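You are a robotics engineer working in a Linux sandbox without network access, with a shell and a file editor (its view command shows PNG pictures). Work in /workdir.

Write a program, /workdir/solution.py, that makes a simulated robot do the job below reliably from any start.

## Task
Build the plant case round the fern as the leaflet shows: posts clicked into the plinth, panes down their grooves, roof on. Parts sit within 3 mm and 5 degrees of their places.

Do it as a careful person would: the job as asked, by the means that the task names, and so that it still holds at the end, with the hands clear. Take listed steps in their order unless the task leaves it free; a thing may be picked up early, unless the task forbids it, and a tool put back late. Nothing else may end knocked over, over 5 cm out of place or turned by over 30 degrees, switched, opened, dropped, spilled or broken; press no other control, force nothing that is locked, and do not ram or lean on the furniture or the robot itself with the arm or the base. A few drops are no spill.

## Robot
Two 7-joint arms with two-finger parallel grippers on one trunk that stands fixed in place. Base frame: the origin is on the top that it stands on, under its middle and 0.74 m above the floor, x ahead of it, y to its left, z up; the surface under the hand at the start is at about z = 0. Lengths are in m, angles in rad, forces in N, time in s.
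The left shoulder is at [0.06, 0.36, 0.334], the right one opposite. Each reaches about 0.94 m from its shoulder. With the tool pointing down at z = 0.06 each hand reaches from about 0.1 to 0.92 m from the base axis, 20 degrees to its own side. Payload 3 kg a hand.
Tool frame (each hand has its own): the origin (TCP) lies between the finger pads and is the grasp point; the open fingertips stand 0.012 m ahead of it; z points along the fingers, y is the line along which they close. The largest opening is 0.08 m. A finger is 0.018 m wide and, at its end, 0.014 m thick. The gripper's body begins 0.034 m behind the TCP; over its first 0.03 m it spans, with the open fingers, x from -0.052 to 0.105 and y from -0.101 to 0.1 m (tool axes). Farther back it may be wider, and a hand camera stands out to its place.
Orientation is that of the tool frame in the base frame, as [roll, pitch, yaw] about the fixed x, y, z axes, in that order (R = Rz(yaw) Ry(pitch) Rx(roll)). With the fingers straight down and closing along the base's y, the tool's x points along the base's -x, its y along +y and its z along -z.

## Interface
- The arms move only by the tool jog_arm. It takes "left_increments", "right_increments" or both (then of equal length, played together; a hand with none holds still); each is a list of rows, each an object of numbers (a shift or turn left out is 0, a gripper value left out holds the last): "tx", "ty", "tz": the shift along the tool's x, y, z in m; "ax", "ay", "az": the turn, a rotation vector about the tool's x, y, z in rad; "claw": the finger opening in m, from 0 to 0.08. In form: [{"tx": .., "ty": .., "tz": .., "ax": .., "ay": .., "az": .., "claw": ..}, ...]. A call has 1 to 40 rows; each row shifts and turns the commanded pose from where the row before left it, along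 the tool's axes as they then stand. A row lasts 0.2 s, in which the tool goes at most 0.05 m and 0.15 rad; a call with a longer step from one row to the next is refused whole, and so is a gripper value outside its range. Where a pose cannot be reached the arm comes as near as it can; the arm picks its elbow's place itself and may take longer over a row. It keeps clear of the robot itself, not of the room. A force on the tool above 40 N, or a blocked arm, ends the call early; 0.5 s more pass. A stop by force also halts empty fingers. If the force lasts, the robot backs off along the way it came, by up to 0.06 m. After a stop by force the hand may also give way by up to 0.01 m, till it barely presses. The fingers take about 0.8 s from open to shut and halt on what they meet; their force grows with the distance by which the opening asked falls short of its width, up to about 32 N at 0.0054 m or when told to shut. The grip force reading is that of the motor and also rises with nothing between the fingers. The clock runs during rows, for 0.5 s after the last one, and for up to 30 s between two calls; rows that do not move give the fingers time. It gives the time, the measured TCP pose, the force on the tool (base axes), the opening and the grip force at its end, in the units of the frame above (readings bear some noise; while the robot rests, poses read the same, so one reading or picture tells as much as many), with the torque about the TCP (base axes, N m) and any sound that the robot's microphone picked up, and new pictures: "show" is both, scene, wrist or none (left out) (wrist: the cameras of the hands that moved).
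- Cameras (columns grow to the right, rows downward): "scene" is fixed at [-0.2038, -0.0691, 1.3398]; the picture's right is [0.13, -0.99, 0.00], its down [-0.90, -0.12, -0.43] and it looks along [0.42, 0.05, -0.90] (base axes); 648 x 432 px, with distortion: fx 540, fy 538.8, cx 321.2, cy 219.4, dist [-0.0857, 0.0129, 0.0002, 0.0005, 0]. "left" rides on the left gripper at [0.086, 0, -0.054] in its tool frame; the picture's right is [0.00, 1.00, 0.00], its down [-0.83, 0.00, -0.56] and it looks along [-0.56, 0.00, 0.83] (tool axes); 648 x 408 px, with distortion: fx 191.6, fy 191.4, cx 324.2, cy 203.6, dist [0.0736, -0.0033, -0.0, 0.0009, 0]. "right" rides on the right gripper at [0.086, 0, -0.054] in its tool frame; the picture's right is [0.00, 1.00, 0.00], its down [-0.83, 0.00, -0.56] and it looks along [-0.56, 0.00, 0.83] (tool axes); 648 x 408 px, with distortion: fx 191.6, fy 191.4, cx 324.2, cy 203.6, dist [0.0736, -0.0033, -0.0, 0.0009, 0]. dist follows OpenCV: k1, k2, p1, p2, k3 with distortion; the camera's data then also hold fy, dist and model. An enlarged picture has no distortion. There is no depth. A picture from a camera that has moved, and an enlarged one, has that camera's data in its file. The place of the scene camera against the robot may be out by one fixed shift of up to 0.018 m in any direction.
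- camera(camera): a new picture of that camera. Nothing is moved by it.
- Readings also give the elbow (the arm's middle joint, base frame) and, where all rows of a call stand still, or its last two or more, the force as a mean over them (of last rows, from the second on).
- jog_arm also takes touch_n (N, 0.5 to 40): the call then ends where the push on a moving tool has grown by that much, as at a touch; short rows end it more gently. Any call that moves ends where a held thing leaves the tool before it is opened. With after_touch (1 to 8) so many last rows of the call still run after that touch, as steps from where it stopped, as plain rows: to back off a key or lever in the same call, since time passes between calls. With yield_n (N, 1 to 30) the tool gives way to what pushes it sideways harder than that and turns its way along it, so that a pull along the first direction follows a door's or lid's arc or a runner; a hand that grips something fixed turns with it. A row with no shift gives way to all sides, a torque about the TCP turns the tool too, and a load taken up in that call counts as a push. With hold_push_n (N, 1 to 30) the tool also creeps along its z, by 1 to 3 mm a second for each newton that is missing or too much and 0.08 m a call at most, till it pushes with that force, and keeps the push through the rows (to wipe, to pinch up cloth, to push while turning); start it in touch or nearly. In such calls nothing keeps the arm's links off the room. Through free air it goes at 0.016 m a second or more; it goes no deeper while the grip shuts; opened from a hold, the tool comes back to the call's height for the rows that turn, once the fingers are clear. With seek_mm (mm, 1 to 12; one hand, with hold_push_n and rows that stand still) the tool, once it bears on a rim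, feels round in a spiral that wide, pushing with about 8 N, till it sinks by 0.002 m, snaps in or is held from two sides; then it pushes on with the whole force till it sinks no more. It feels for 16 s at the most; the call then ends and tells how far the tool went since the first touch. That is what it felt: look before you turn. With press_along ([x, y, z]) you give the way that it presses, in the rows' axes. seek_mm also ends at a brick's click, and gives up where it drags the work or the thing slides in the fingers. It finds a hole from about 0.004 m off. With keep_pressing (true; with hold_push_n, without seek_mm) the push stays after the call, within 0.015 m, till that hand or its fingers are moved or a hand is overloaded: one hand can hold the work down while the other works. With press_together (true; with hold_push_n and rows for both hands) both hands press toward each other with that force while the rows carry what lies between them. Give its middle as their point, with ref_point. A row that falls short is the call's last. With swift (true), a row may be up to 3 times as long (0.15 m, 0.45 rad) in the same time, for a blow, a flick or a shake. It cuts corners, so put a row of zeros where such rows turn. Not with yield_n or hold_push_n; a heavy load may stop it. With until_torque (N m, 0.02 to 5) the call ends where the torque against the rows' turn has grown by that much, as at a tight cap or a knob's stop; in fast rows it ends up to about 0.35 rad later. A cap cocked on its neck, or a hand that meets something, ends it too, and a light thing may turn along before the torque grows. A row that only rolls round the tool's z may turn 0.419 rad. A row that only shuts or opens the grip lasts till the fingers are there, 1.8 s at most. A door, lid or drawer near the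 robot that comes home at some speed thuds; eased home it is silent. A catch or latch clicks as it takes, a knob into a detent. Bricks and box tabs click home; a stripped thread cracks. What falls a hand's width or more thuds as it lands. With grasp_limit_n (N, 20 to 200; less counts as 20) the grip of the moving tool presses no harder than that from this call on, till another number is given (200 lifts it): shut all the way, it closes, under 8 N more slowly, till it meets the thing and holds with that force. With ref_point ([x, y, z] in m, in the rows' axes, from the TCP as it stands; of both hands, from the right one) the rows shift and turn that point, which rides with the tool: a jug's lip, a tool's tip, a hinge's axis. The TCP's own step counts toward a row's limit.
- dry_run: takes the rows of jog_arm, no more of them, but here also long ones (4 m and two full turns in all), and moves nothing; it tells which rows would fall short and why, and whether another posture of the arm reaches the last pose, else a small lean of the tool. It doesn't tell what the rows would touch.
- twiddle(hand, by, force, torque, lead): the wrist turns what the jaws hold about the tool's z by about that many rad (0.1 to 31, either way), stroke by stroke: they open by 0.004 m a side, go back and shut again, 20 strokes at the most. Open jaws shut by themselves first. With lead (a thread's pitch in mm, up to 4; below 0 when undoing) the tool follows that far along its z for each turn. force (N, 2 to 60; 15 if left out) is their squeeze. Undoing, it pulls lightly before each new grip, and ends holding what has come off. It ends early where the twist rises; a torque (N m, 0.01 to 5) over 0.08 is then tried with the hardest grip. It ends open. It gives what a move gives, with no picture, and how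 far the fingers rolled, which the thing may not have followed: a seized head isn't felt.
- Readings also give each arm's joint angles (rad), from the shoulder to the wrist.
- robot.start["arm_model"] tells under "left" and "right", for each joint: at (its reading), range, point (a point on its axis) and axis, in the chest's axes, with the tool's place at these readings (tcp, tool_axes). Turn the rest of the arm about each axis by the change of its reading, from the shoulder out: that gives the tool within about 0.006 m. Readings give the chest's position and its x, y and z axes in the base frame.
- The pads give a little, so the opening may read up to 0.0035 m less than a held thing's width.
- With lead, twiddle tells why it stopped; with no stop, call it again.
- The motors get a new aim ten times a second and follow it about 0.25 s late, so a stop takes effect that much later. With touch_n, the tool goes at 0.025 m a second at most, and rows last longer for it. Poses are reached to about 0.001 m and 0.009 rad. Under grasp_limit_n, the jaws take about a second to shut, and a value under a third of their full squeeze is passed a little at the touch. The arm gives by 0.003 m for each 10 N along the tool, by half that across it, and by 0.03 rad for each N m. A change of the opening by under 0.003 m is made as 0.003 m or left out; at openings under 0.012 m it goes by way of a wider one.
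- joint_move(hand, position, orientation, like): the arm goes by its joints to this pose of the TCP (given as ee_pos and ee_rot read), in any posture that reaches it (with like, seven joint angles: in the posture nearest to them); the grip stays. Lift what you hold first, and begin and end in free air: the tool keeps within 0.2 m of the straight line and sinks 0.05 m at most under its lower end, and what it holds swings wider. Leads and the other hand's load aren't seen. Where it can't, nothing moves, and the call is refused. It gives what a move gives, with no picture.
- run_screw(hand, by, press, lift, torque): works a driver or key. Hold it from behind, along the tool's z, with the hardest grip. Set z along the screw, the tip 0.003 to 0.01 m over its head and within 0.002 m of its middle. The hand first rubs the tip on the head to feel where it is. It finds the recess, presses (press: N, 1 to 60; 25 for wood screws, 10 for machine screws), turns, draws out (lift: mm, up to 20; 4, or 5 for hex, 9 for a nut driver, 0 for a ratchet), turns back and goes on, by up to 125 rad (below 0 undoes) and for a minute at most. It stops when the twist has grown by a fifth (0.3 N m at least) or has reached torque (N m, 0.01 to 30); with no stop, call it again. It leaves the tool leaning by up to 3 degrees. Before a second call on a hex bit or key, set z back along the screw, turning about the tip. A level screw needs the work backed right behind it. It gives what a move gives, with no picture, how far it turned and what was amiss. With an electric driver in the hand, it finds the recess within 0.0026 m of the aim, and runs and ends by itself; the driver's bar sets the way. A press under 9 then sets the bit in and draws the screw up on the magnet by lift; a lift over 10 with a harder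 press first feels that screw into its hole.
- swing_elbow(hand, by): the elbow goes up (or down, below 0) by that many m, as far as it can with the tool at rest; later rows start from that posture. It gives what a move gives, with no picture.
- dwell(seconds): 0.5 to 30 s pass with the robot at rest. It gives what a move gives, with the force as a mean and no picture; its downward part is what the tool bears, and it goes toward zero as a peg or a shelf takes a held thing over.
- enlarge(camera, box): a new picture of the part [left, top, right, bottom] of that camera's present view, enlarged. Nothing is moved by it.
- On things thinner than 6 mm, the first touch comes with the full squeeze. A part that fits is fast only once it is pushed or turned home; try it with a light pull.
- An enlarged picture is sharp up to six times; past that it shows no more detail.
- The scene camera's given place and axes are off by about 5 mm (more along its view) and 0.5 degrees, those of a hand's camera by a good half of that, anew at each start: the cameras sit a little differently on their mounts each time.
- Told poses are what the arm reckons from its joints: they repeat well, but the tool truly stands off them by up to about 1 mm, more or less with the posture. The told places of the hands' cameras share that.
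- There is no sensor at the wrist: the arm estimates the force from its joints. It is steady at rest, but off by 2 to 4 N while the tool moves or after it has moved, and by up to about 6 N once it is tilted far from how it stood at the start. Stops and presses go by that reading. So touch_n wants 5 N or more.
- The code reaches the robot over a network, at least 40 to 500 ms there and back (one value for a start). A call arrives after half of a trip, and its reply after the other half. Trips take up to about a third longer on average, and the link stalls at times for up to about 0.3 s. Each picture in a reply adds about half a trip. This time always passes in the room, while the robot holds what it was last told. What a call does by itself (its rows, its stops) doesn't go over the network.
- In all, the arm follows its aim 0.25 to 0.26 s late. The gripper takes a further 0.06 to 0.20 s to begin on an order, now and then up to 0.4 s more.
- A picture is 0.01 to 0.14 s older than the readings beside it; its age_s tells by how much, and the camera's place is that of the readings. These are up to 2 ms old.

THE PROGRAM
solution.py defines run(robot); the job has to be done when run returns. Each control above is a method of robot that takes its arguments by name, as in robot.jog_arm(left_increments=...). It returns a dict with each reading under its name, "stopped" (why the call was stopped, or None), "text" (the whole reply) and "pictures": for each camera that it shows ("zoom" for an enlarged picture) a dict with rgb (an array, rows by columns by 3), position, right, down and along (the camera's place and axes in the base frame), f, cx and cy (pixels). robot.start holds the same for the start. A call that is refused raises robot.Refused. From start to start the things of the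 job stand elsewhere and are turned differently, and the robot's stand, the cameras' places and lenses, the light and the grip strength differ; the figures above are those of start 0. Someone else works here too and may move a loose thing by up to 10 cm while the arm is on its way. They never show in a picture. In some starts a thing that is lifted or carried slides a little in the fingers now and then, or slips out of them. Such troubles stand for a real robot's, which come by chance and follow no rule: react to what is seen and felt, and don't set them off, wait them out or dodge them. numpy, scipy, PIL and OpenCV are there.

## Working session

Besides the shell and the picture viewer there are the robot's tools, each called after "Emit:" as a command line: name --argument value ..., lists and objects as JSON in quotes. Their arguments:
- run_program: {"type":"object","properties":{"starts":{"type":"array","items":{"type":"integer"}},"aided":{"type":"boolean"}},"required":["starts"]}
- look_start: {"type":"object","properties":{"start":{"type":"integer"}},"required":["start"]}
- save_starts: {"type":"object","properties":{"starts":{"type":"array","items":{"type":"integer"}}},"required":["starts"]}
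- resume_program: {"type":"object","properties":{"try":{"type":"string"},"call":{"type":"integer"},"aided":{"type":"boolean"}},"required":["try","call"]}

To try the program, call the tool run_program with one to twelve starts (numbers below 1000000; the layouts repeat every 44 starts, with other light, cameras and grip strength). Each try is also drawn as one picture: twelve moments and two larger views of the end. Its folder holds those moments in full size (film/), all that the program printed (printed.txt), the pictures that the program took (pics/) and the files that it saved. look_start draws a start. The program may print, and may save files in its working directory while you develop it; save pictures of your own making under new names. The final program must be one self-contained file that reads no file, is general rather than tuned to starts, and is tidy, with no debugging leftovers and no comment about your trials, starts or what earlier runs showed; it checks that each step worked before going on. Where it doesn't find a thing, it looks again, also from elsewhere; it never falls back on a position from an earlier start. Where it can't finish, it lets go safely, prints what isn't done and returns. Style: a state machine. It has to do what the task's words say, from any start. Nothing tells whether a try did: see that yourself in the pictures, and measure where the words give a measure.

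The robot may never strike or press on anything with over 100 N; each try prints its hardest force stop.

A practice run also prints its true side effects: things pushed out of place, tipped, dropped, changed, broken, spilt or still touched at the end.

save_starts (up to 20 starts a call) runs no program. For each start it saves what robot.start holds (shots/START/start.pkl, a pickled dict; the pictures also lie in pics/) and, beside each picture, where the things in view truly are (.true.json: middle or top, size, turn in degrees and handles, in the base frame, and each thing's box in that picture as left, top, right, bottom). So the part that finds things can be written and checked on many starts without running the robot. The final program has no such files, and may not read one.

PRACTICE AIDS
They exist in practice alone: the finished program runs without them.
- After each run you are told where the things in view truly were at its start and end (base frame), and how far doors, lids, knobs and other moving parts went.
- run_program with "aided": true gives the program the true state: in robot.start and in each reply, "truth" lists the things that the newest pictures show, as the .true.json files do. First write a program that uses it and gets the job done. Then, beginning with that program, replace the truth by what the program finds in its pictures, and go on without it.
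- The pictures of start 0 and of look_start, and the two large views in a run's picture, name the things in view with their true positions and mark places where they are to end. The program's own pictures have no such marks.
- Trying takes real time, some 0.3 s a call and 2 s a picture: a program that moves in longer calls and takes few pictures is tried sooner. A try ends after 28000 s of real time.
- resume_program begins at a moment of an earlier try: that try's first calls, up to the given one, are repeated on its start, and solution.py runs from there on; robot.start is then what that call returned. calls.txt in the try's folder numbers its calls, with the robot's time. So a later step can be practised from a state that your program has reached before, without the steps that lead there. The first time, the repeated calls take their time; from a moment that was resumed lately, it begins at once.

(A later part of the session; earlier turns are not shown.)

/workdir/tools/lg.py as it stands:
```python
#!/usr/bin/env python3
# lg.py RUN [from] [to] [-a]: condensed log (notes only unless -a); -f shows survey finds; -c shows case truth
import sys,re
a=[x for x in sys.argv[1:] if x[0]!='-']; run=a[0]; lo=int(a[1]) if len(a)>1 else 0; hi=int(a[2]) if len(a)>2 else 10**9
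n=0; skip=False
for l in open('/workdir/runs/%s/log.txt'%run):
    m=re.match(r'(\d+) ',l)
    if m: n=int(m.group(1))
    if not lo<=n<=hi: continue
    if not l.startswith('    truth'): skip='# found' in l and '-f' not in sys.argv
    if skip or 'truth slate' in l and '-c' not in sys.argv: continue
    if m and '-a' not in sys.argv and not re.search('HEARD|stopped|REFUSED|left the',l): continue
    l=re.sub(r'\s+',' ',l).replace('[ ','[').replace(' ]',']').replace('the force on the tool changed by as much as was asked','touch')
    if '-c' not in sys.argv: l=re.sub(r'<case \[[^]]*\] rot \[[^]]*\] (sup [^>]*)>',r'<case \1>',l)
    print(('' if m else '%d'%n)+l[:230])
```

View /workdir/runs/038_start1000/film.png

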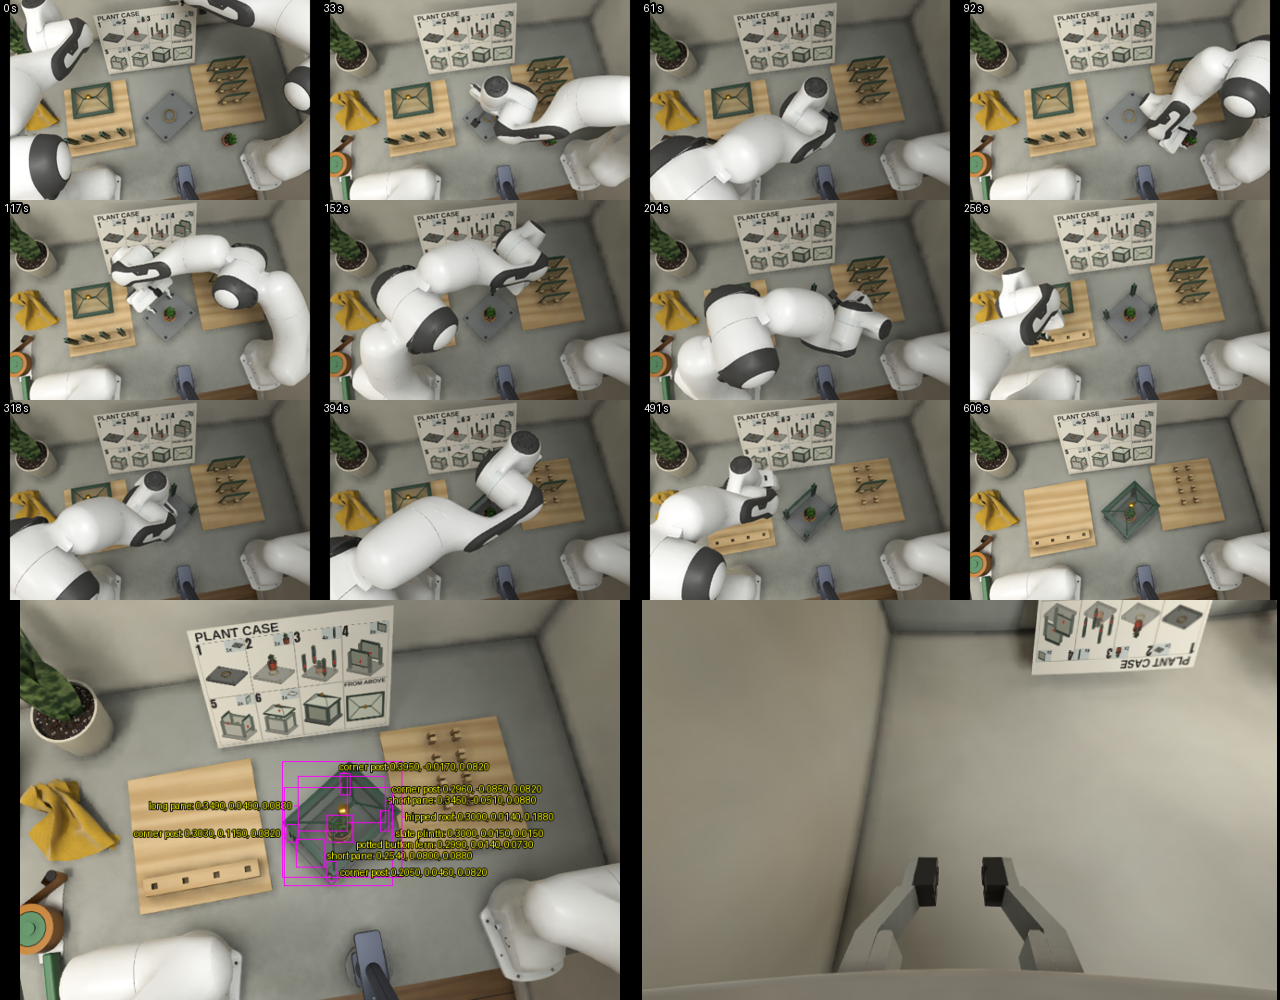

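```bash
cd /workdir && python3 tools/lg.py 036_start32 | grep -E "short pane|!!" | grep -vE "sight|check|plan|found" | cut -c1-190 | sed -n 1,48p
```

```text
175!! test offset -0.04 
182!! the long pane has shifted in the fingers 
223!! test offset 0.02 
230!! the long pane has shifted in the fingers 
273 truth short pane [0.323, -0.275, 0.075] yaw -90.0 tilt 1 mine-true [0.7 0.6 0.5] yaw -90.1 tilt 1.5 
274!! test offset 0.035 
281 # both <case sup 0.27/50> <short pane held [-2. 0.1 107.3] rot [-179.94 1.87 -179.91] sup 0.11/15> 
281 truth short pane [0.373, -0.033, 0.267] yaw -145.0 tilt 0 mine-true [-27.9 -20. 0.4] yaw -145.4 tilt 2.3 
281!! the short pane has shifted in the fingers 
298 # both <case sup 0.35/48> <short pane held [1.6 0.3 107.7] rot [-179.77 -0.74 -179.92] sup 0.35/16> 
298 truth short pane [0.345, -0.051, 0.267] yaw -145.0 tilt 0 mine-true [0.6 0.5 -0.4] yaw -145.2 tilt 0.7 
298!! the short pane has shifted in the fingers 
315 # both <case sup 0.35/49> <short pane held [1.1 0.4 108.] rot [-179.81 -0.61 -179.89] sup 0.36/15> 
315 truth short pane [0.344, -0.051, 0.266] yaw -146.0 tilt 0 mine-true [1. 0. -0.1] yaw -145.6 tilt 0.6 
315!! the short pane has shifted in the fingers 
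332 # both <case sup 0.35/48> <short pane held [1.7 0.1 108.1] rot [-179.92 -0.01 -179.96] sup 0.38/15> 
332 truth short pane [0.345, -0.051, 0.267] yaw -145.0 tilt 0 mine-true [0.8 -0.1 -0.7] yaw -145.3 tilt 0.4 
336 # both <case sup 0.48/108> <short pane held [1.9 -0.1 108.4] rot [179.99 -0.12 179.99] sup 0.47/28> 
336 truth short pane [0.337, -0.056, 0.238] yaw -145.0 tilt 0 mine-true [0.8 0.6 -0.5] yaw -145.1 tilt 0.3 
338 # hover <short pane held [1.9 -0.1 108.4] rot [179.99 -0.12 179.99] sup 0.47/28> [-0.2333 0.1429 0.1359] 
338 truth short pane [0.345, -0.051, 0.228] yaw -145.0 tilt 0 mine-true [-0. 0.1 -0.7] yaw -145.1 tilt 0.3 
340 # in mouth <short pane held [2. -0.1 108.1] rot [179.91 -0.23 -179.88] sup 0.47/28> 
340 truth short pane [0.345, -0.051, 0.213] yaw -145.0 tilt 0 mine-true [0. -0.1 0.] yaw -145.2 tilt 0.3 
346 truth short pane [0.345, -0.051, 0.088] yaw -145.0 tilt 0 mine-true [0.5 0. 1.1] yaw -145.2 tilt 0.2 
352 truth short pane [0.378, -0.275, 0.075] yaw -90.0 tilt 1 mine-true [0.8 0.3 0.4] yaw -90.1 tilt 1.5 
353!! test offset -0.025 
359 # both <case sup 0.31/46> <short pane held [14.6 1.2 106.4] rot [-179.23 -8.34 179.76] sup 0.29/19> 
359 truth short pane [0.275, 0.095, 0.267] yaw 35.0 tilt 0 mine-true [-24.5 -16.8 0.7] yaw 34.9 tilt 8.4 
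359!! the short pane has shifted in the fingers 
376 # both <case sup 0.29/46> <short pane held [0.3 0.3 108.] rot [-179.83 -0.17 -179.97] sup 0.39/16> 
376 truth short pane [0.254, 0.08, 0.267] yaw 35.0 tilt 0 mine-true [0.1 0.2 -0.4] yaw 34.7 tilt 0.2 
380 # both <case sup 0.49/107> <short pane held [-0.2 0.1 107.9] rot [-179.85 -0.03 179.68] sup 0.56/28> 
380 truth short pane [0.262, 0.085, 0.238] yaw 35.0 tilt 0 mine-true [0.1 0. -0.2] yaw 35.0 tilt 0.1 
385 # hover <short pane held [-0.2 0.1 107.9] rot [-179.85 -0.03 179.68] sup 0.56/28> [-0.5037 -0.6651 -0.0226] 
385 truth short pane [0.254, 0.079, 0.226] yaw 35.0 tilt 0 mine-true [0.2 0.2 0.4] yaw 35.0 tilt 0.2 
387 # in mouth <short pane held [1.3 0.1 108.] rot [-179.92 -0.67 179.95] sup 0.56/28> 
387 truth short pane [0.254, 0.08, 0.212] yaw 35.0 tilt 0 mine-true [-0.6 -0.4 -0.] yaw 34.7 tilt 0.7 
393 truth short pane [0.254, 0.08, 0.088] yaw 35.0 tilt 0 mine-true [-0.1 -0.2 0.4] yaw 34.7 tilt 0.0 
417!! the case is built 
417!! t 657.9 calls 417 cpu 93 MB 447 
```

```bash
cd /workdir && cmp solution.py bak/038/final.py && echo same && wc solution.py && ls && ls runs 2>/dev/null | tail -15; grep -n "0.36\|support" dev/m4_job.py | head -40
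```

```text
same
  1979  12450 102174 solution.py
__pycache__
bak
build.sh
dev
pics
runs
shots
solution.py
start0
tools
view
037_start173
037_start174
037_start175
038_start1000
038_start1001
038_start1002
038_start1003
038_start1004
038_start1005
038_start1006
038_start1007
038_start1008
038_start1009
038_start1010
038_start1011
5:STATIONS = [((0.34, 0.33, 0.34), 22), ((0.46, 0.25, 0.36), 38), ((0.33, 0.06, 0.34), 15)]     # left hand: place, tilt
7:UNKNOWN = [block(frame([0.36, 0, 0]), (0.2, 0.55), 0.24)]
242:        case = max(cases, key=lambda case: case.support)
243:        if case.support < 0.15:
264:                        ranked.append((score * part.support, part))
294:        if case.support < 0.3:
411:            if part.support < (0.24 if kind is POST and part.lies else 0.3):
556:        if kind is POST and part.support < 0.3 and self.misses % 12 < 8:        # then the grip is the better guide
560:        if case.support > (0.28 if closely else 0.2):
583:            if part.kind in PANES and (part.support < 0.36 or self.misses > 3):
591:            if distance < 0.003 and angle < 1.2 * DEG and (part.kind not in PANES or part.support > 0.36):
696:        if part.support < 0.3:
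```

```bash
cd /workdir && sed -n 1,420p dev/m4_job.py
```

```text
# ---------------------------------------------------------------- the job

STATIONS = [((0.34, 0.33, 0.34), 22), ((0.46, 0.25, 0.36), 38), ((0.33, 0.06, 0.34), 15)]     # left hand: place, tilt
NEAR_STATION = ((0.25, 0.2, 0.34), 45)      # sees the bench beside the robot's foot
UNKNOWN = [block(frame([0.36, 0, 0]), (0.2, 0.55), 0.24)]
HOVER = 0.004           # a part is lined up this far over its seat's mouth
TIGHT = -0.004          # the least room for a short move; the balls round the hand are a little generous
FEELS = [(0, 0), (0, 0), (1, 0), (-1, 0), (0, 1), (0, -1), (2, 0), (-2, 0),
         (1, 1), (-1, -1), (1, -1), (-1, 1), (3, 0), (-3, 0)]       # mm, ahead and across
MOST_TROUBLES = 12      # with one part


def leaflet_blocks(x, y, half):
    """Steps that cover the leaflet, which leans back from its foot at x."""
    return [block(frame([x + 0.1 + LEAFLET_SLOPE * low, y, 0]), (0.11, half), low + 0.03) for low in np.arange(0, 0.26, 0.03)]


def corner_blocks(x, y):
    """The two walls and the tall plant, by the middle of the row of panes in that corner."""
    return [block(frame([x + 0.81, 0, 0]), (0.5, 2), 2), block(frame([0, y - 0.8, 0]), (2, 0.5), 2),
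            block(frame([x + 0.247, y + 0.86, 0]), (0, 0), 0.6, radius=0.125)]


def tools_block(y):
    """The low things on the left, which begin at y."""
    return block(frame([0.28, y + 0.3, 0]), (0.55, 0.3), 0.1)


class Job:
    """The state machine: each state is a method that returns the next one."""

    def __init__(self, robot):
        self.robot, self.reply = robot, robot.start
        self.arms = [Arm(self, hand) for hand in ("left", "right")]
        self.columns = [arm.chain.column for arm in self.arms]
        self.eyes = {arm: View(robot.start["pictures"][arm.hand], arm) for arm in self.arms}
        self.leaflet = leaflet_blocks(0.49, 0, 0.3)     # the nearest that it may be, till it is seen
        self.row = np.array([0.355, -0.225])            # the same for the middle of the row of panes
        self.plinth = None
        self.loose, self.built, self.racks, self.boards, self.calibrated = [], [], [], [], []
        self.arm = self.part = self.grip = None
        self.seating = True
        self.troubles = self.misses = 0
        self.tried = Counter()      # for each arm and grip, what counts against it for the present part
        self.width = 0.0            # the opening with which the held part was gripped
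        self.fast = False           # it has been felt to sit in its seat, or sticks there
        self.slipped = False        # it has slipped from its grip
        self.surveyed = False       # the plinth has been looked for since the part was taken
        self.case_views = []        # of the plinth, taken for a part that hides it
        self.random = np.random.default_rng(0)

    def run(self):
        state = self.begin
        while state:
            try:
                state = state()
            except (Trouble, self.robot.Refused, ValueError, IndexError) as trouble:        # the last two: a failed fit
                print("%s: %s" % (state.__name__, trouble))
                self.troubles += 1
                if state == self.give_up:
                    return
                state = self.recover if self.troubles < MOST_TROUBLES else self.give_up

    # ------------------------------------------------------------ helpers

    def call(self, name, **arguments):
        reply = getattr(self.robot, name)(**arguments)
        self.reply = {**self.reply, **reply}
        if "snap" in (reply.get("heard") or "") and self.holds() and self.part.kind is POST:
            self.fast = True
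        if "left the tool" in (reply.get("stopped") or ""):
            self.slipped = True
        return reply

    def again(self, why, state):
        """Goes back to a state that needs no new look round, unless that has been done too often."""
        if self.troubles + 1 >= MOST_TROUBLES:
            raise Trouble(why)
        print(why)
        self.troubles += 1
        return state

    @property
    def room(self):
        """What stands round the work. The hand may go among the tools only to fetch what has fallen there."""
        tools = max([self.row[1] + 0.84] + [part.origin[1, 3] + 0.2 for part in self.loose + [self.part] if part and part.fallen])
        return self.leaflet + corner_blocks(*self.row) + [tools_block(tools), BEHIND] + CAMERA_MAST

    def other(self, arm):
        return self.arms[arm is self.arms[0]]

    def open_seats(self, kind):
        return [seat for seat in kind.seats if not any(part.seat is seat for part in self.built)]

    def room_built(self, margin=0.0):
        return [one for part in self.built for one in room_taken(part.kind, self.plinth.pose @ part.seat, margin)]

    def obstacles(self, without=None):
        if self.plinth is None:
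            return self.room + UNKNOWN
        blocks = self.room + self.racks + [block(self.plinth.pose, PLINTH_HALF, PLINTH_TOP)] + self.room_built()
        return blocks + [one for part in self.loose if part is not without for one in room_taken(part.kind, part.pose)]

    def go(self, arm, posture, blocks):
        """One arm works at a time; the other waits high up."""
        idle = self.other(arm)
        if np.abs(idle.posture - PARKED).max() > 0.15:
            idle.travel(PARKED, blocks)
        arm.travel(posture, blocks)

    def look(self, arm, points=None):
        """A new picture from the hand's camera, enlarged to show the points."""
        if points is not None:
            eye = self.eyes[arm]
            pixels = eye.pixels(carry(inverse(arm.pose @ inverse(eye.tool) @ eye.camera), points))
            low, high = np.clip(pixels.min(0), 0, eye.size), np.clip(pixels.max(0), 0, eye.size)
            share = max(1 / 6, ((high - low + 16) / eye.size).max())
            if share < 0.85:
                corner = np.clip((low + high - share * eye.size) / 2, 0, (1 - share) * eye.size)
                box = np.r_[corner, corner + share * eye.size].astype(int).tolist()
                return View(self.call("enlarge", camera=arm.hand, box=box)["pictures"]["zoom"], arm)
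        return View(self.call("camera", camera=arm.hand)["pictures"][arm.hand], arm)

    def look_aslant(self, shifts, points):
        """A view from the first of these places near by that has room, if any has. The hand comes back."""
        arm, start = self.arm, self.arm.aim
        rooms = np.minimum([arm.room_along([shifted(start, shift)], self.obstacles()) for shift in shifts], 0.02)
        if rooms.max() < 0:
            return []
        arm.move(shifted(start, shifts[rooms.argmax()]), touch_n=12)
        view = self.look(arm, points)
        arm.move(start)
        return [view]

    def look_sideways(self, points):
        return self.look_aslant([self.arm.aim[:3, :3] @ [0, side * 0.05, -0.02] for side in (-1, 1)], points)

    def case(self, spread, pose=None):
        """The plinth with what is built on it, as one body that stands level."""
        shape = plinth_shape()
        for part in self.built:
            shape.add(part.shape, part.seat, edges=part.kind is POST)
        pose = self.plinth.pose if pose is None else pose
        return Body(shape, upright(pose[:3, 3], yaw_of(pose)), doubt(spread, 0.0005, 0.15, spread * 500))

    def case_corners(self):
        top = POST_HEIGHT if len(self.built) > 1 else PLINTH_TOP
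        return carry(self.plinth.pose, [(*np.multiply(PLINTH_HALF, corner), z) for corner in CORNERS for z in (0, top)])

    def floor_under(self, poses, balls, without):
        """For a part at these poses: the height of the one level surface that is under it (or nan), and the room round it."""
        points = np.array([carry(pose, balls) for pose in poses])
        edge = block_distance(points, self.boards) if len(self.boards) == len(BOARD_BEYOND) else 0 * points[..., 0]
        floor = np.where(edge.min(1) > 0.018, 0, np.where(edge.max(1) < -0.008, BOARD, np.nan))
        return floor, block_distance(points, self.obstacles(without) + self.columns).min(1)

    def free_places(self, rest, balls, margin, tools):
        """Some poses in which a part, resting in this way, has a level place to itself, with room for the hand's poses."""
        poses = [upright((x, y, 0), yaw * DEG) @ rest
                 for x, y, yaw in product(np.arange(0.14, 0.5, 0.025), np.arange(-0.5, 0.51, 0.025), range(0, 360, 45))]
        floor, room = self.floor_under(poses, balls, self.part)
        free = [shifted(poses[k], UP * floor[k]) for k in self.random.permutation(len(poses)) if floor[k] >= 0 and room[k] > margin]
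        blocks = self.obstacles(self.part) + self.columns + [ROUND_MAST]
        return list(islice((pose for pose in free if all(hand_fits(pose @ tool, 0.04, blocks) for tool in tools)), 24))

    def bed_down(self, part):
        """Puts right what is known of a lying post without a picture."""
        if part.kind is POST and part.lies:
            (floor,), (room,) = self.floor_under([part.pose], POST.balls, part)
            part.flat = abs(part.middle[2] - 0.009 - floor) < 0.008 and room > 0.008 and abs(part.pose[2, 2]) < 0.14
            part.square_up()

    def holds(self):
        if self.part is None or not self.part.held or self.slipped:
            return False
        return max(0.4 * self.width, self.width - 0.003) < self.arm.opening < self.width + 0.007

    # ------------------------------------------------------------ looking round

    def begin(self):
        for arm in self.arms:
            arm.move(frame([0.43, arm.pose[1, 3], 0.38], arm.aim[:3, :3]), 0.04)
        return self.survey

    def survey(self):
        """Looks over the bench from several places, and finds the plinth and the parts that are still to go in."""
        views, blocks = [], self.room + UNKNOWN
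        for arm in self.arms:
            if arm is self.arm and self.holds():
                continue
            for (x, y, z), tilt in STATIONS + [NEAR_STATION] * bool(self.troubles):
                elsewhere = self.random.uniform(-1, 1, 3) * [0.04, 0.06, 0.01] * bool(self.troubles)
                place = [x, y if arm.hand == "left" else -y, z] + elsewhere
                ways = [[hand_down(place, yaw * DEG, tilt * DEG)] for yaw in (0, -20, 20)]
                with suppress(NoWay):
                    self.go(arm, arm.choose(ways, blocks, np.array([0, 1, 1]))[1], blocks)
                    views.append(self.look(arm))
        if len(views) < 2:
            raise Trouble("the arms cannot look round")
        survey = Survey(views)
        if self.plinth is None:
            self.find_leaflet(survey)
        self.find_case(survey)
        if self.holds():
            self.surveyed = True
            return self.carry_over
        if len(self.calibrated) < len(self.arms):
            self.find_parts(survey)
            for arm in self.arms[::-1]:
                if arm not in self.calibrated:
                    self.calibrate(arm)
            survey = Survey(views)
        self.find_parts(survey)
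        if any(map(self.missing, KINDS)) and not self.troubles:
            raise Trouble("some part is not to be seen")
        return self.approach

    def find_leaflet(self, survey):
        nearby = [block(frame(), (0.44, 1), 1)] + [block(frame([0, y, 0]), (1, 0.4), 1) for y in (-0.6, 0.6)]
        score, pose = survey.find(LEAFLET_MARKS, [frame()], taken=nearby)[0]
        if score > 0.6:
            poses = [shifted(pose, EY * y) for y in np.arange(-0.1, 0.1, CELL)]
            pose = max(poses, key=lambda pose: survey.score(LEAFLET_ENDS, pose))
            self.leaflet = leaflet_blocks(pose[0, 3], pose[1, 3], LEAFLET_HALF + 0.02)

    def find_case(self, survey):
        """Finds the plinth by its own marks and those of what stands on it."""
        standing = [part for part in self.built if part.kind in (FERN, POST)]
        marks = np.vstack([PLINTH_MARKS] + [np.c_[carry(part.seat, part.kind.marks[:, :3]), part.kind.marks[:, 3:] * [1, 0.3]]
                                            for part in standing])
        if self.plinth is None:
            poses = [survey.find(marks, turned(frame(), 180, 3))[0][1]]
        else:
            rests = [upright((0, 0, 0), yaw_of(self.plinth.pose) + twist * DEG) for twist in range(-60, 61, 3)]
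            poses = [self.plinth.pose, survey.find(marks, rests)[0][1]]
        cases = [self.case(0.003, pose) for pose in poses]
        for case in cases:
            Fit(survey.nearest_views(case.pose[:3, 3]), [case]).run()
            TRACE('case', case, survey.score(marks, case.pose))
        case = max(cases, key=lambda case: case.support)
        if case.support < 0.15:
            raise Trouble("the plinth is not to be seen")
        self.plinth = Body(plinth_shape(), upright(case.pose[:3, 3] * [1, 1, 0], yaw_of(case.pose)))

    def missing(self, kind):
        return len(self.open_seats(kind)) - sum(part.kind is kind for part in self.loose)

    def find_parts(self, survey):
        """Colours tell where a part may be, and its edges whether it is there. Fallen parts are sought last."""
        self.built = [part for part in self.built
                      if part.kind is not FERN or survey.score(FERN.marks, self.plinth.pose @ part.seat) > 0.15]
        self.loose, taken = [], self.room_built(0.004) + self.leaflet[:1]
        for fallen, kinds in product((False, True), ([ROOF], [POST], PANES, [FERN])):
            ranked = []
            for kind in filter(self.missing, kinds):
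                count = self.missing(kind) + 2 * len(kinds) + 7 * fallen
                for score, pose in survey.find(kind.marks, kind.falls if fallen else kind.rests, count, taken):
                    if score > 0.4:
                        part = Part(kind, pose)
                        part.locate(survey.nearest_views(part.middle), part.guesses(), scales=(0.8,))
                        TRACE('found', score, part)
                        ranked.append((score * part.support, part))
            for merit, part in sorted(ranked, key=lambda pair: -pair[0]):
                overlap = (block_distance(carry(part.pose, part.kind.balls), taken) < 0.004).mean()
                least = part.kind.least_merit * (0.7 if fallen and self.arm else 1)
                if self.missing(part.kind) and merit > least and (part.kind is ROOF or overlap < 0.1):
                    self.loose.append(part)
                    taken = taken + room_taken(part.kind, part.pose, 0.004)
        if not self.built:
            self.racks = [block(part.pose, *RACKS[part.kind]) for part in self.loose if part.kind in RACKS]
            rows = {beyond: [part for part in self.loose if part.kind in kinds] for kinds, beyond in BOARD_BEYOND.items()}
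            self.boards = [board_under(row, beyond) for beyond, row in rows.items() if len(row) > 2]
            if len(rows[BOARD_BEYOND[PANES]]) > 2:
                self.row = np.median([part.middle[:2] for part in rows[BOARD_BEYOND[PANES]]], 0)
        for part in self.loose:
            self.bed_down(part)

    def calibrate(self, arm):
        """Rolls the hand over the plinth: the three views tell how the camera truly sits on it."""
        above = self.plinth.pose[:3, 3] + UP * 0.15
        ways = [[hand_down(above, (middle + roll) * DEG) for roll in (110, 0, -110)] for middle in range(-60, 61, 30)]
        self.go(arm, arm.choose(ways, self.obstacles())[1], self.obstacles())
        views = [self.look(arm, self.case_corners())]
        for _ in range(2):
            arm.move(arm.aim @ upright((0, 0, 0), -110 * DEG))
            views.append(self.look(arm, self.case_corners()))
        for spread in (0.005, 0.002):
            case = self.case(spread)
            arm.mount = arm.mount @ Fit(views, [case], mount_doubt=MOUNT_UNKNOWN * spread / 0.005).run().mount_change
            self.plinth.pose = case.pose
        TRACE('calibrated', arm.hand, case, arm.mount)
        if case.support < 0.3:
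            arm.mount = np.eye(4)
            raise Trouble("the plinth is not where it was seen")
        self.calibrated.append(arm)

    # ------------------------------------------------------------ taking a part

    def asides(self, kind):
        """Where a part may be laid for a new grip: the fern on the plinth, a post on a free piece of the bench."""
        if kind is FERN:
            return [self.plinth.pose @ upright((0.062 * a, -0.048 * b, PLINTH_TOP + 0.0275), b * 90 * DEG) @ frame(rotation=LYING)
                    for a, b in CORNERS]
        return self.free_places(frame([-POST_HEIGHT / 2, 0, 0.009], LYING), kind.balls, 0.035, [FLAT_GRIP.pose])

    def plan(self, kind, parts, grips, targets, rise):
        """The cheapest arm, part, grip and way with which one of the parts gets to one of the targets."""
        for how in (dict(tries=16), dict(tries=64, room=-0.001)):
            least, best = np.inf, None
            for grip, arm in product(grips, self.arms):
                cost = grip.cost + self.tried[arm, grip]
                if cost < least and any(part.has_room_for(grip, self.obstacles(part) + self.columns) for part in parts):
                    cost += best_way(arm, kind, grip.pose, targets, self.obstacles(parts[0]), rise, near=HOME, **how).cost
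                    for part in parts:
                        if cost < least:
                            way = best_way(arm, kind, grip.open_pose, [part.pose], self.obstacles(part), **how)
                            if cost + way.cost < least:
                                least, best = cost + way.cost, (arm, part, grip, way)
            if best:
                TRACE('plan', kind.name, best[0].hand, least, best[2].pose)
                return best
        return None

    def plan_seating(self, kind, parts):
        return self.plan(kind, parts, kind.grips, [self.plinth.pose @ seat for seat in self.open_seats(kind)], kind.rise)

    def plan_taking(self, kind, parts):
        """A plan to seat one of the parts or, failing that, to lay one aside."""
        plan = self.plan_seating(kind, [part for part in parts if part.flat or not (kind is POST and part.lies)])
        self.seating = plan is not None
        return plan or parts and kind.spare_grips and self.plan(kind, parts, kind.spare_grips, self.asides(kind), LIFT)

    def approach(self):
        """Brings the hand up to the next part; one that lies, or is astray on the plinth, comes first if it can."""
        kind = next((kind for kind in KINDS if self.open_seats(kind)), None)
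        if kind is None:
            return self.finish
        parts = [part for part in self.loose if part.kind is kind]
        if not parts:
            raise Trouble("no %s is to be seen" % kind.name)
        astray = [part for part in parts if part.lies or np.linalg.norm((part.pose - self.plinth.pose)[:2, 3]) < 0.125]
        plan = self.plan_taking(kind, astray) or self.plan_taking(kind, [part for part in parts if part not in astray])
        if not plan:
            self.tried.clear()
            self.part = next((part for part in parts if part.lies), None)
            if self.part:
                return self.push
            raise Trouble("no arm can take the %s" % kind.name)
        self.arm, self.part, self.grip, way = plan
        self.part.pose = way.pose
        self.tried[self.arm, self.grip] += 1.5
        self.arm.grip(kind.opening)
        try:
            self.go(self.arm, way.posture, self.obstacles())
        except NoWay as trouble:
            self.tried[self.arm, self.grip] = np.inf
            return self.again(str(trouble), self.approach)
        return self.sight

    def pushes(self, part, blocks):
        """Ways, backwards, in which the shut fingers push a lying part, and nothing else, to where a grip has room."""
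        balls, own = carry(part.pose, part.kind.balls), room_taken(part.kind, part.pose)
        least = [min(block_distance(balls, [one]).min(), 0.012) - 0.008 for one in blocks]
        for heading, length in product(range(0, 360, 20), (0.06, 0.1, 0.14)):
            way, across = turn(UP * heading * DEG).T[:2]
            swept = balls + np.linspace(0, length, 9)[:, None, None] * way
            moved = Part(part.kind, shifted(part.pose, length * way))
            if (any(block_distance(swept, [one]).min() < room for one, room in zip(blocks, least))
                    or not any(moved.has_room_for(grip, blocks) for grip in part.kind.spare_grips[:6])):
                continue
            for share in (0, -0.4, 0.4):
                line = part.middle + share * np.ptp(balls @ across) * across - np.arange(0, 0.15, 0.002)[:, None] * way
                near = line[block_distance(line, own) < 0.009]
                touch = (near[-1] if len(near) else line[0]) + UP * 0.012
                for yaw, tilt in product(range(0, 360, 30), (0, 25, -25, 50, -50)):
                    start = hand_down(touch - 0.009 * way, yaw * DEG, tilt * DEG)
                    end = shifted(start, (length + 0.009) * way)
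                    if hand_fits(start, 0, blocks + own) and hand_fits(end, 0, blocks):
                        yield [shifted(end, UP * 0.07), end, start, shifted(start, UP * 0.07)]

    def push(self):
        """Pushes a lying part out of a place in which no grip has room."""
        part, boards = self.part, [board[:6] + [0, BOARD] for board in self.boards]
        ways = list(self.pushes(part, self.obstacles(part) + self.columns + boards))
        ways = [ways[k] for k in self.random.permutation(len(ways))[:60]]
        choices = [(arm, *arm.postures(ways, self.obstacles(part), 0.0, room=-0.001)) for arm in self.arms if ways]
        if not any(np.isfinite(costs).any() for _, costs, _ in choices):
            raise Trouble("no arm can take the %s" % part.kind.name)
        self.arm, costs, postures = min(choices, key=lambda choice: choice[1].min())
        _, end, start, _ = ways[costs.argmin()]
        self.arm.grip(0.0)
        self.go(self.arm, postures[costs.argmin()], self.obstacles())
        if self.arm.move(start, 0.01, touch_n=6):
            self.arm.move(end, 0.005, touch_n=8)
            self.arm.move(shifted(self.arm.aim, 0.01 * unit((start - end)[:3, 3]) + UP * 0.01))
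        self.part = None
        raise Trouble("the %s lay too tight for a grip" % part.kind.name)

    def sight(self):
        """Measures the part from close by, till the hand stands right before it."""
        arm, part, kind = self.arm, self.part, self.part.kind
        others = [other for other in self.loose if other is not part]
        aslant = self.look_sideways(part.surroundings) if kind in PANES or part.lies or part.may_lean else []
        for attempt in range(4):
            views = aslant + [self.look(arm, part.surroundings)]
            part.locate(views, [part.pose] if attempt else part.guesses(), others)
            self.bed_down(part)
            TRACE('sight', part)
            if part.support < (0.24 if kind is POST and part.lies else 0.3):
                raise Trouble("the %s is not where it was seen" % kind.name)
            tool = part.pose @ self.grip.open_pose
            distance, angle = gap(arm.pose, standoff(tool))
            if angle > 45 * DEG or arm.room_along([standoff(tool), tool], self.obstacles(part)) < TIGHT:
                return self.again("the %s has to be taken in another way" % kind.name, self.approach)
            if not arm.move(standoff(tool), touch_n=10):
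                raise Trouble("the hand met something before the %s" % kind.name)
            if distance < 0.006 and angle < 6 * DEG:
                break
```

```bash
cd /workdir && sed -n 420,900p dev/m4_job.py
```

```text
                break
        return self.take

    def take(self):
        """Closes the fingers on the part and lifts it, unless it stands in a seat already."""
        arm, part, kind = self.arm, self.part, self.part.kind
        tool = part.pose @ self.grip.open_pose
        if not any(arm.move(tool, 0.01, touch_n=8) for _ in range(2)):
            if self.seating or gap(arm.pose, tool)[0] > 0.01:       # a shallow grip will do for laying it aside
                raise Trouble("the hand met something at the %s" % kind.name)
            arm.lift(0.001)
        self.width = arm.grip(0.0, self.grip.squeeze)
        if abs(self.width - self.grip.width) > min(0.003, 0.6 * self.grip.width):
            raise Trouble("the fingers did not close on the %s" % kind.name)
        if part in self.loose:
            self.loose.remove(part)
            part.origin = part.pose
        part.held, self.misses = True, 0
        self.fast = self.slipped = self.surveyed = False
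        part.pose = part.taken = shifted(inverse(self.grip.pose), (inverse(arm.aim) @ tool)[:3, 3])
        part.play = np.multiply(self.grip.play or kind.play, [0.001] * 3 + [DEG] * 3)
        arm.load = np.c_[carry(part.pose, kind.balls), np.full(len(kind.balls), BALL)]
        for part.seat in self.open_seats(kind):
            if kind is POST and gap(self.over_seat(0), part.origin)[0] < 0.005:
                return self.click
        if not arm.lift(LIFT, 0.0125) or not self.holds():
            raise Trouble("the %s did not come up" % kind.name)
        return self.carry_over

    def way_down(self, pose):
        return best_way(self.arm, self.part.kind, inverse(self.part.pose), [pose], self.obstacles(), LIFT, tries=48)

    def put_down(self, way):
        """Sets the held part down by touch, and lets go of it."""
        arm, part = self.arm, self.part
        if np.isinf(way.cost):
            raise Trouble("there is no place to put the %s down" % part.kind.name)
        self.go(arm, way.posture, self.obstacles())
        arm.lift(0.02 - LIFT, 0.005, touch_n=10)
        arm.lift((way.pose - arm.pose @ part.pose)[2, 3] - 0.012, 0.004, touch_n=5)
        self.let_go()
        self.loose.append(part)
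        self.bed_down(part)

    def lay_aside(self):
        """Lays the part down in such a way that it can be taken anew with a better grip."""
        kind = self.part.kind
        self.tried.clear()
        ways = {Part(kind, pose): self.way_down(pose) for pose in self.asides(kind)}
        places = sorted((place for place in ways if np.isfinite(ways[place].cost)), key=lambda place: ways[place].cost)
        plan = places and self.plan_seating(kind, places)
        if not plan:
            return self.again("there is no place to lay the %s aside" % kind.name, self.lay_aside)
        self.put_down(ways[plan[1]])
        return self.again("the %s is laid aside for a new grip" % kind.name, self.approach)

    def regrip(self):
        """Stands a pane that has shifted on its lower edge, loosens the fingers, and moves them along it to the right place."""
        arm, part, kind = self.arm, self.part, self.part.kind
        self.rise_or_sink((0.08, 0.04), 0.01, 10)
        reach = kind.balls * [1 + 0.05 / kind.size[0], 1, 1]
        part.pose = part.taken
        arm.load[:, :3] = carry(part.pose, reach - UP * 0.02)
        tools = [tool for slide in np.linspace(-0.06, 0.06, 5) for tool in turned(shifted(self.grip.pose, EX * slide), 360, 180)]
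        places = self.free_places(frame(), reach, 0.02, tools)
        way = best_way(arm, kind, self.grip.pose, places, self.obstacles(), 0.09, tries=32)
        if np.isinf(way.cost):
            raise Trouble("there is no place to stand the %s" % kind.name)
        self.go(arm, way.posture, self.obstacles())
        self.level_out((way.pose @ self.grip.pose)[2, 3] + 0.006)
        part.pose = shifted(way.pose, (arm.aim - way.pose @ self.grip.pose)[:3, 3] * [1, 1, 0])
        part.held, arm.load = False, NO_LOAD
        arm.grip(0.013)
        for slides in (np.arange(-0.04, 0.065, 0.008), np.arange(-0.024, 0.025, 0.008), [0]):
            arm.move(shifted(part.pose @ self.grip.pose, UP * 0.015), 0.005)
            slide = part.slide_along(self.look(arm, part.surroundings), slides)
            TRACE('regrip', slide)
            part.pose = part.pose @ frame(EX * slide)
        return self.take

    def level_out(self, height):
        """Presses the held pane down till the hand is this high. One that bears on a corner is rolled over that."""
        arm, side = self.arm, 1
        for _ in range(12):
            arm.lift(height - arm.aim[2, 3], 0.005, touch_n=12)
            start = arm.aim
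            if not self.holds():
                break
            if start[2, 3] < height + 0.003:
                return
            arm.move(shifted(start, min(0.008, start[2, 3] - height) * (3 * side * arm.ahead - UP)), 0.005, touch_n=12)
            if arm.aim[2, 3] > start[2, 3] - 0.003:
                side = -side
        if not self.holds() or arm.aim[2, 3] > height + 0.01:
            raise Trouble("the %s does not stand on its edge" % self.part.kind.name)

    # ------------------------------------------------------------ seating a part

    def carry_over(self):
        """Carries the part to above a seat, and sees how it now sits in the hand. The far seats come first."""
        if not self.seating:
            return self.lay_aside
        arm, part, kind, seats = self.arm, self.part, self.part.kind, self.open_seats(self.part.kind)
        poses = [self.plinth.pose @ seat for seat in seats]
        nearness = [-3 * np.linalg.norm(pose[:2, 3] - arm.chain.points[0, :2]) for pose in poses]
        way = best_way(arm, kind, inverse(part.pose), poses, self.obstacles(), kind.rise, nearness, tries=64, room=-0.001)
        if np.isinf(way.cost):
            raise Trouble("the %s cannot be brought to a seat" % kind.name)
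        part.seat = seats[way.index]
        try:
            self.go(arm, way.posture, self.obstacles())
        except NoWay as trouble:
            self.get_clear()
            return self.again(str(trouble), self.carry_over)
        behind = [UP * rise - 0.09 * arm.ahead for rise in (0, 0.06, 0.12)]
        self.case_views = self.look_aslant(behind, self.case_corners()) if kind is FERN else []     # it hides the plinth
        self.measure_both(0.003, closely=False)
        return self.line_up

    def measure_both(self, spread, closely=True):
        """Measures the case and the held part in the same pictures."""
        arm, part, kind = self.arm, self.part, self.part.kind
        if not self.holds():
            raise Trouble("the %s is no longer in the hand" % kind.name)
        views = [self.look(arm, np.vstack([self.case_corners(), carry(arm.pose @ part.pose, kind.corners)]))]
        part.locate_in_hand(views[0])
        if closely and kind not in (FERN, ROOF):
            ends = [(side * kind.size[0], 0, 0) for side in (-1, 1)]
            ends = np.array([carry(pose, ends) for pose in (self.over_seat(kind.depth), arm.pose @ part.pose)])
            near = ends[:, np.argmax(ends[0] @ arm.pose[:3, 0])]
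            views.append(self.look(arm, np.vstack([near + 0.015 * way for way in np.vstack([np.eye(3), -np.eye(3)])])))
        case = self.plinth
        for scale in (1, 0.4):
            case = self.case(spread * scale, case.pose)
            part.doubt = part.play * scale * (0.6 if kind.slips else 0.6 + 0.4 * min(self.misses, 5))
            FIT(Fit(self.case_views + views, [case, part]).run())
        if kind is POST and part.support < 0.3 and self.misses % 12 < 8:        # then the grip is the better guide
            part.pose = part.taken
        arm.load[:, :3] = carry(part.pose, kind.balls)
        TRACE('both', case, part)
        if case.support > (0.28 if closely else 0.2):
            self.plinth.pose = case.pose
        elif case.seen > 5 and not self.surveyed:
            raise Trouble("the case is not where it was seen")

    def over_seat(self, height):
        """The pose of the held part at this height over its seat."""
        seat = shifted(self.plinth.pose @ self.part.seat, UP * height)
        return nearest_turn(self.part.kind, seat, self.arm.pose @ self.part.pose)

    def height(self):
        """How far the held part is from sitting home."""
        return (self.arm.pose @ self.part.pose - self.over_seat(0))[2, 3]

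    def vantage(self):
        """The pose near the seat's mouth in which the held part is measured against it."""
        back, above = self.part.kind.vantage
        return shifted(self.over_seat(self.part.kind.depth + above), -back * self.arm.ahead)

    def line_up(self):
        """Brings the part near its seat's mouth, by sight."""
        arm, part = self.arm, self.part
        for _ in range(4):
            if part.kind in PANES and (part.support < 0.36 or self.misses > 3):
                return self.again("the %s has shifted in the fingers" % part.kind.name, self.regrip)
            if arm.room_along([self.vantage() @ inverse(part.pose)], self.obstacles(), NO_LOAD) < TIGHT:
                raise Trouble("there is no room to line the %s up" % part.kind.name)
            if not arm.steer(part.pose, self.vantage()):
                return self.after_touch()
            self.measure_both(0.001)
            distance, angle = gap(arm.pose @ part.pose, self.vantage())
            if distance < 0.003 and angle < 1.2 * DEG and (part.kind not in PANES or part.support > 0.36):
                break
        return self.enter

    def after_touch(self):
        """A post that touches early may have slid down in the fingers and be in its socket all the same."""
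        may_be_in = self.part.kind is POST and self.height() < POST.depth + MOST_SLIDE
        return self.click if may_be_in else self.back_out

    def enter(self):
        """Feels whether the part goes into its seat's mouth; after a miss it is tried a little to one side."""
        arm, part, kind = self.arm, self.part, self.part.kind
        aside = 0.001 * np.array(FEELS[self.misses % len(FEELS)]) @ [arm.ahead, np.cross(UP, arm.ahead)]
        target = shifted(self.over_seat(kind.depth + HOVER), aside)
        if not arm.steer(part.pose, target):
            return self.after_touch()
        arm.settle(part.pose, target)
        TRACE('hover', part, (arm.pose @ part.pose - target)[:3, 3] * 1000)
        arm.lift(max(kind.depth - 0.01, -0.004) - self.height(), 0.002, touch_n=6)
        TRACE('entered', kind.depth - self.height())
        if not self.holds():
            return self.release
        if kind is POST:
            on_rim = self.height() > kind.depth - 0.0035 and self.misses % 3 != 2
            return self.back_out if on_rim else self.click
        if kind in PANES:
            part.locate_in_hand(self.look(arm, carry(arm.pose @ part.pose, kind.corners)))
            TRACE('in mouth', part)
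            if gap(arm.pose @ part.pose, self.over_seat(0))[1] > 2.5 * DEG:
                return self.back_out
        return self.lower if self.height() < kind.depth - 0.0035 else self.back_out

    def lower(self):
        """Lets the part down till it bears on its seat. Rubbing on the way may pass for a touch, so it pushes on."""
        arm, kind = self.arm, self.part.kind
        for _ in range(4):
            if self.height() > 0.008 and self.holds():
                arm.lift(0.005 - self.height(), 0.005, touch_n=12)
        for _ in range(2):
            if self.height() > 0.002 and self.holds():
                arm.lift(-min(self.height(), 0.01) - 0.004, 0.002, touch_n=7)
        TRACE('lowered', self.height())
        self.fast = self.holds() and self.height() < (0.03 if kind in PANES else kind.depth / 2)
        return self.release if self.fast or not self.holds() else self.back_out

    def click(self):
        """Presses the post till it snaps in. If it does not, the height at which it stands tells how far it has slid."""
        arm, part = self.arm, self.part
        for force in (18, 26, 32):
            if self.fast or not self.holds():
                return self.release
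            if arm.lift(-0.016, 0.002, touch_n=force):
                return self.back_out
        TRACE('pressed', self.height())
        if self.height() > POST.depth + 0.003:
            part.pose = part.taken = part.taken @ frame(UP * (POST.depth - self.height()))
        return self.back_out

    def draw_up(self, height):
        """Lifts the held part with a light pull, and tells whether it came. The first stop may be a false one."""
        goal = shifted(self.arm.aim, UP * height)
        return any(self.arm.move(goal, height / 8, touch_n=force) for force in (6, 8))

    def back_out(self):
        """Draws the part up for a new try. One that is fast is let go and looked at; so is the fern, which hides its foot."""
        kind = self.part.kind
        self.misses += 1
        if self.fast or (kind is FERN and self.misses > 2):
            return self.release
        rise = max(0.004, kind.depth + kind.vantage[1] - 0.005 - self.height())
        self.fast = not (self.draw_up(0.008) and self.draw_up(rise))
        if self.fast:
            return self.release
        if self.misses % 6 == 0:
            raise Trouble("the %s does not go in" % kind.name)
        return self.line_up

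    def let_go(self):
        arm, part = self.arm, self.part
        part.pose, part.held, arm.load = arm.pose @ part.pose, False, NO_LOAD
        arm.grip(part.kind.opening)
        arm.move(standoff(arm.aim), 0.02)

    def release(self):
        self.let_go()
        return self.check

    def check(self):
        """Looks whether the part sits in its seat."""
        arm, part, kind = self.arm, self.part, self.part.kind
        part.pose = nearest_turn(kind, self.plinth.pose @ part.seat, part.pose)
        both = np.vstack([self.case_corners(), carry(part.pose, kind.corners)])
        views = self.look_sideways(both) if kind is FERN else []
        views += [self.look(arm, both), self.look(arm, carry(part.pose, kind.corners))]
        if kind is FERN and not self.fast:
            part.locate(views, part.guesses())
        for scale in (1, 0.4):
            case = self.case(0.002 * scale)
            part.doubt = scale * doubt(0.001, 0.002, 1 if kind in (FERN, ROOF) else 0.4, 0 if kind is FERN else 0.7)
            FIT(Fit(views, [case, part]).run())
            self.plinth.pose = case.pose
        seat = nearest_turn(kind, case.pose @ part.seat, part.pose)
        distance, angle = gap(part.pose, seat)
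        TRACE('check', case, part, inverse(seat) @ part.pose)
        self.part = None
        if part.support < 0.3:
            raise Trouble("the %s is not to be seen in its seat" % kind.name)
        if self.fast if kind is POST else distance < 0.003 and angle < (4 if kind is FERN else 2.5) * DEG:
            self.built.append(part)
            self.tried.clear()
            self.troubles = 0
            return self.approach
        self.loose.append(part)
        return self.again("the %s does not sit well" % kind.name, self.approach)

    # ------------------------------------------------------------ trouble and the end

    def rise_or_sink(self, heights, step, touch):
        """Moves the hand up or down by the first of the heights for which it has room."""
        arm, blocks = self.arm, self.obstacles(self.part)
        room = min(0.0, arm.room_along([arm.pose], blocks, NO_LOAD)) + TIGHT
        for height in heights:
            if arm.room_along([shifted(arm.pose, UP * height)], blocks, NO_LOAD) > room:
                return arm.lift(height, step, touch_n=touch)

    def get_clear(self):
        """Eases down what has slipped and still hangs in the fingers, opens them, and draws the hand up."""
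        arm, part = self.arm, self.part
        if part and not self.holds():
            if part.held and arm.opening > 0.6 * self.width:
                self.rise_or_sink((-0.16, -0.12, -0.08, -0.06, -0.04, -0.02), 0.005, 5)
            part.held, arm.load = False, NO_LOAD
            arm.grip(max(arm.opening, part.kind.opening))
        left = (0.42 if self.holds() else 0.34) - arm.pose[2, 3]
        self.rise_or_sink([height for height in (left, 0.1, 0.05) if 0 < height <= left], 0.02, 12)

    def recover(self):
        if self.holds() and self.fast:
            return self.release
        if self.arm:
            self.get_clear()
            if self.arm.pose[2, 3] < 0.3:
                self.arm.travel(PARKED, self.obstacles())
        return self.survey

    def give_up(self):
        """Puts a held part back where it was taken from, and draws the hands away."""
        print("not done:", ", ".join(kind.name for kind in KINDS for _ in self.open_seats(kind)))
        if self.arm:
            with suppress(Trouble, self.robot.Refused):
                if self.holds() and self.fast:
                    self.let_go()
                self.get_clear()
                if self.holds():
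                    self.put_down(self.way_down(self.part.origin))
            with suppress(Trouble, self.robot.Refused):
                if self.holds():
                    self.arm.lift(-self.arm.pose[2, 3], 0.01, touch_n=8)
                    self.let_go()
                self.arm.travel(PARKED, self.obstacles())

    def finish(self):
        self.arm.travel(PARKED, self.obstacles())
        print("the case is built")


def run(robot):
    Job(robot).run()
```

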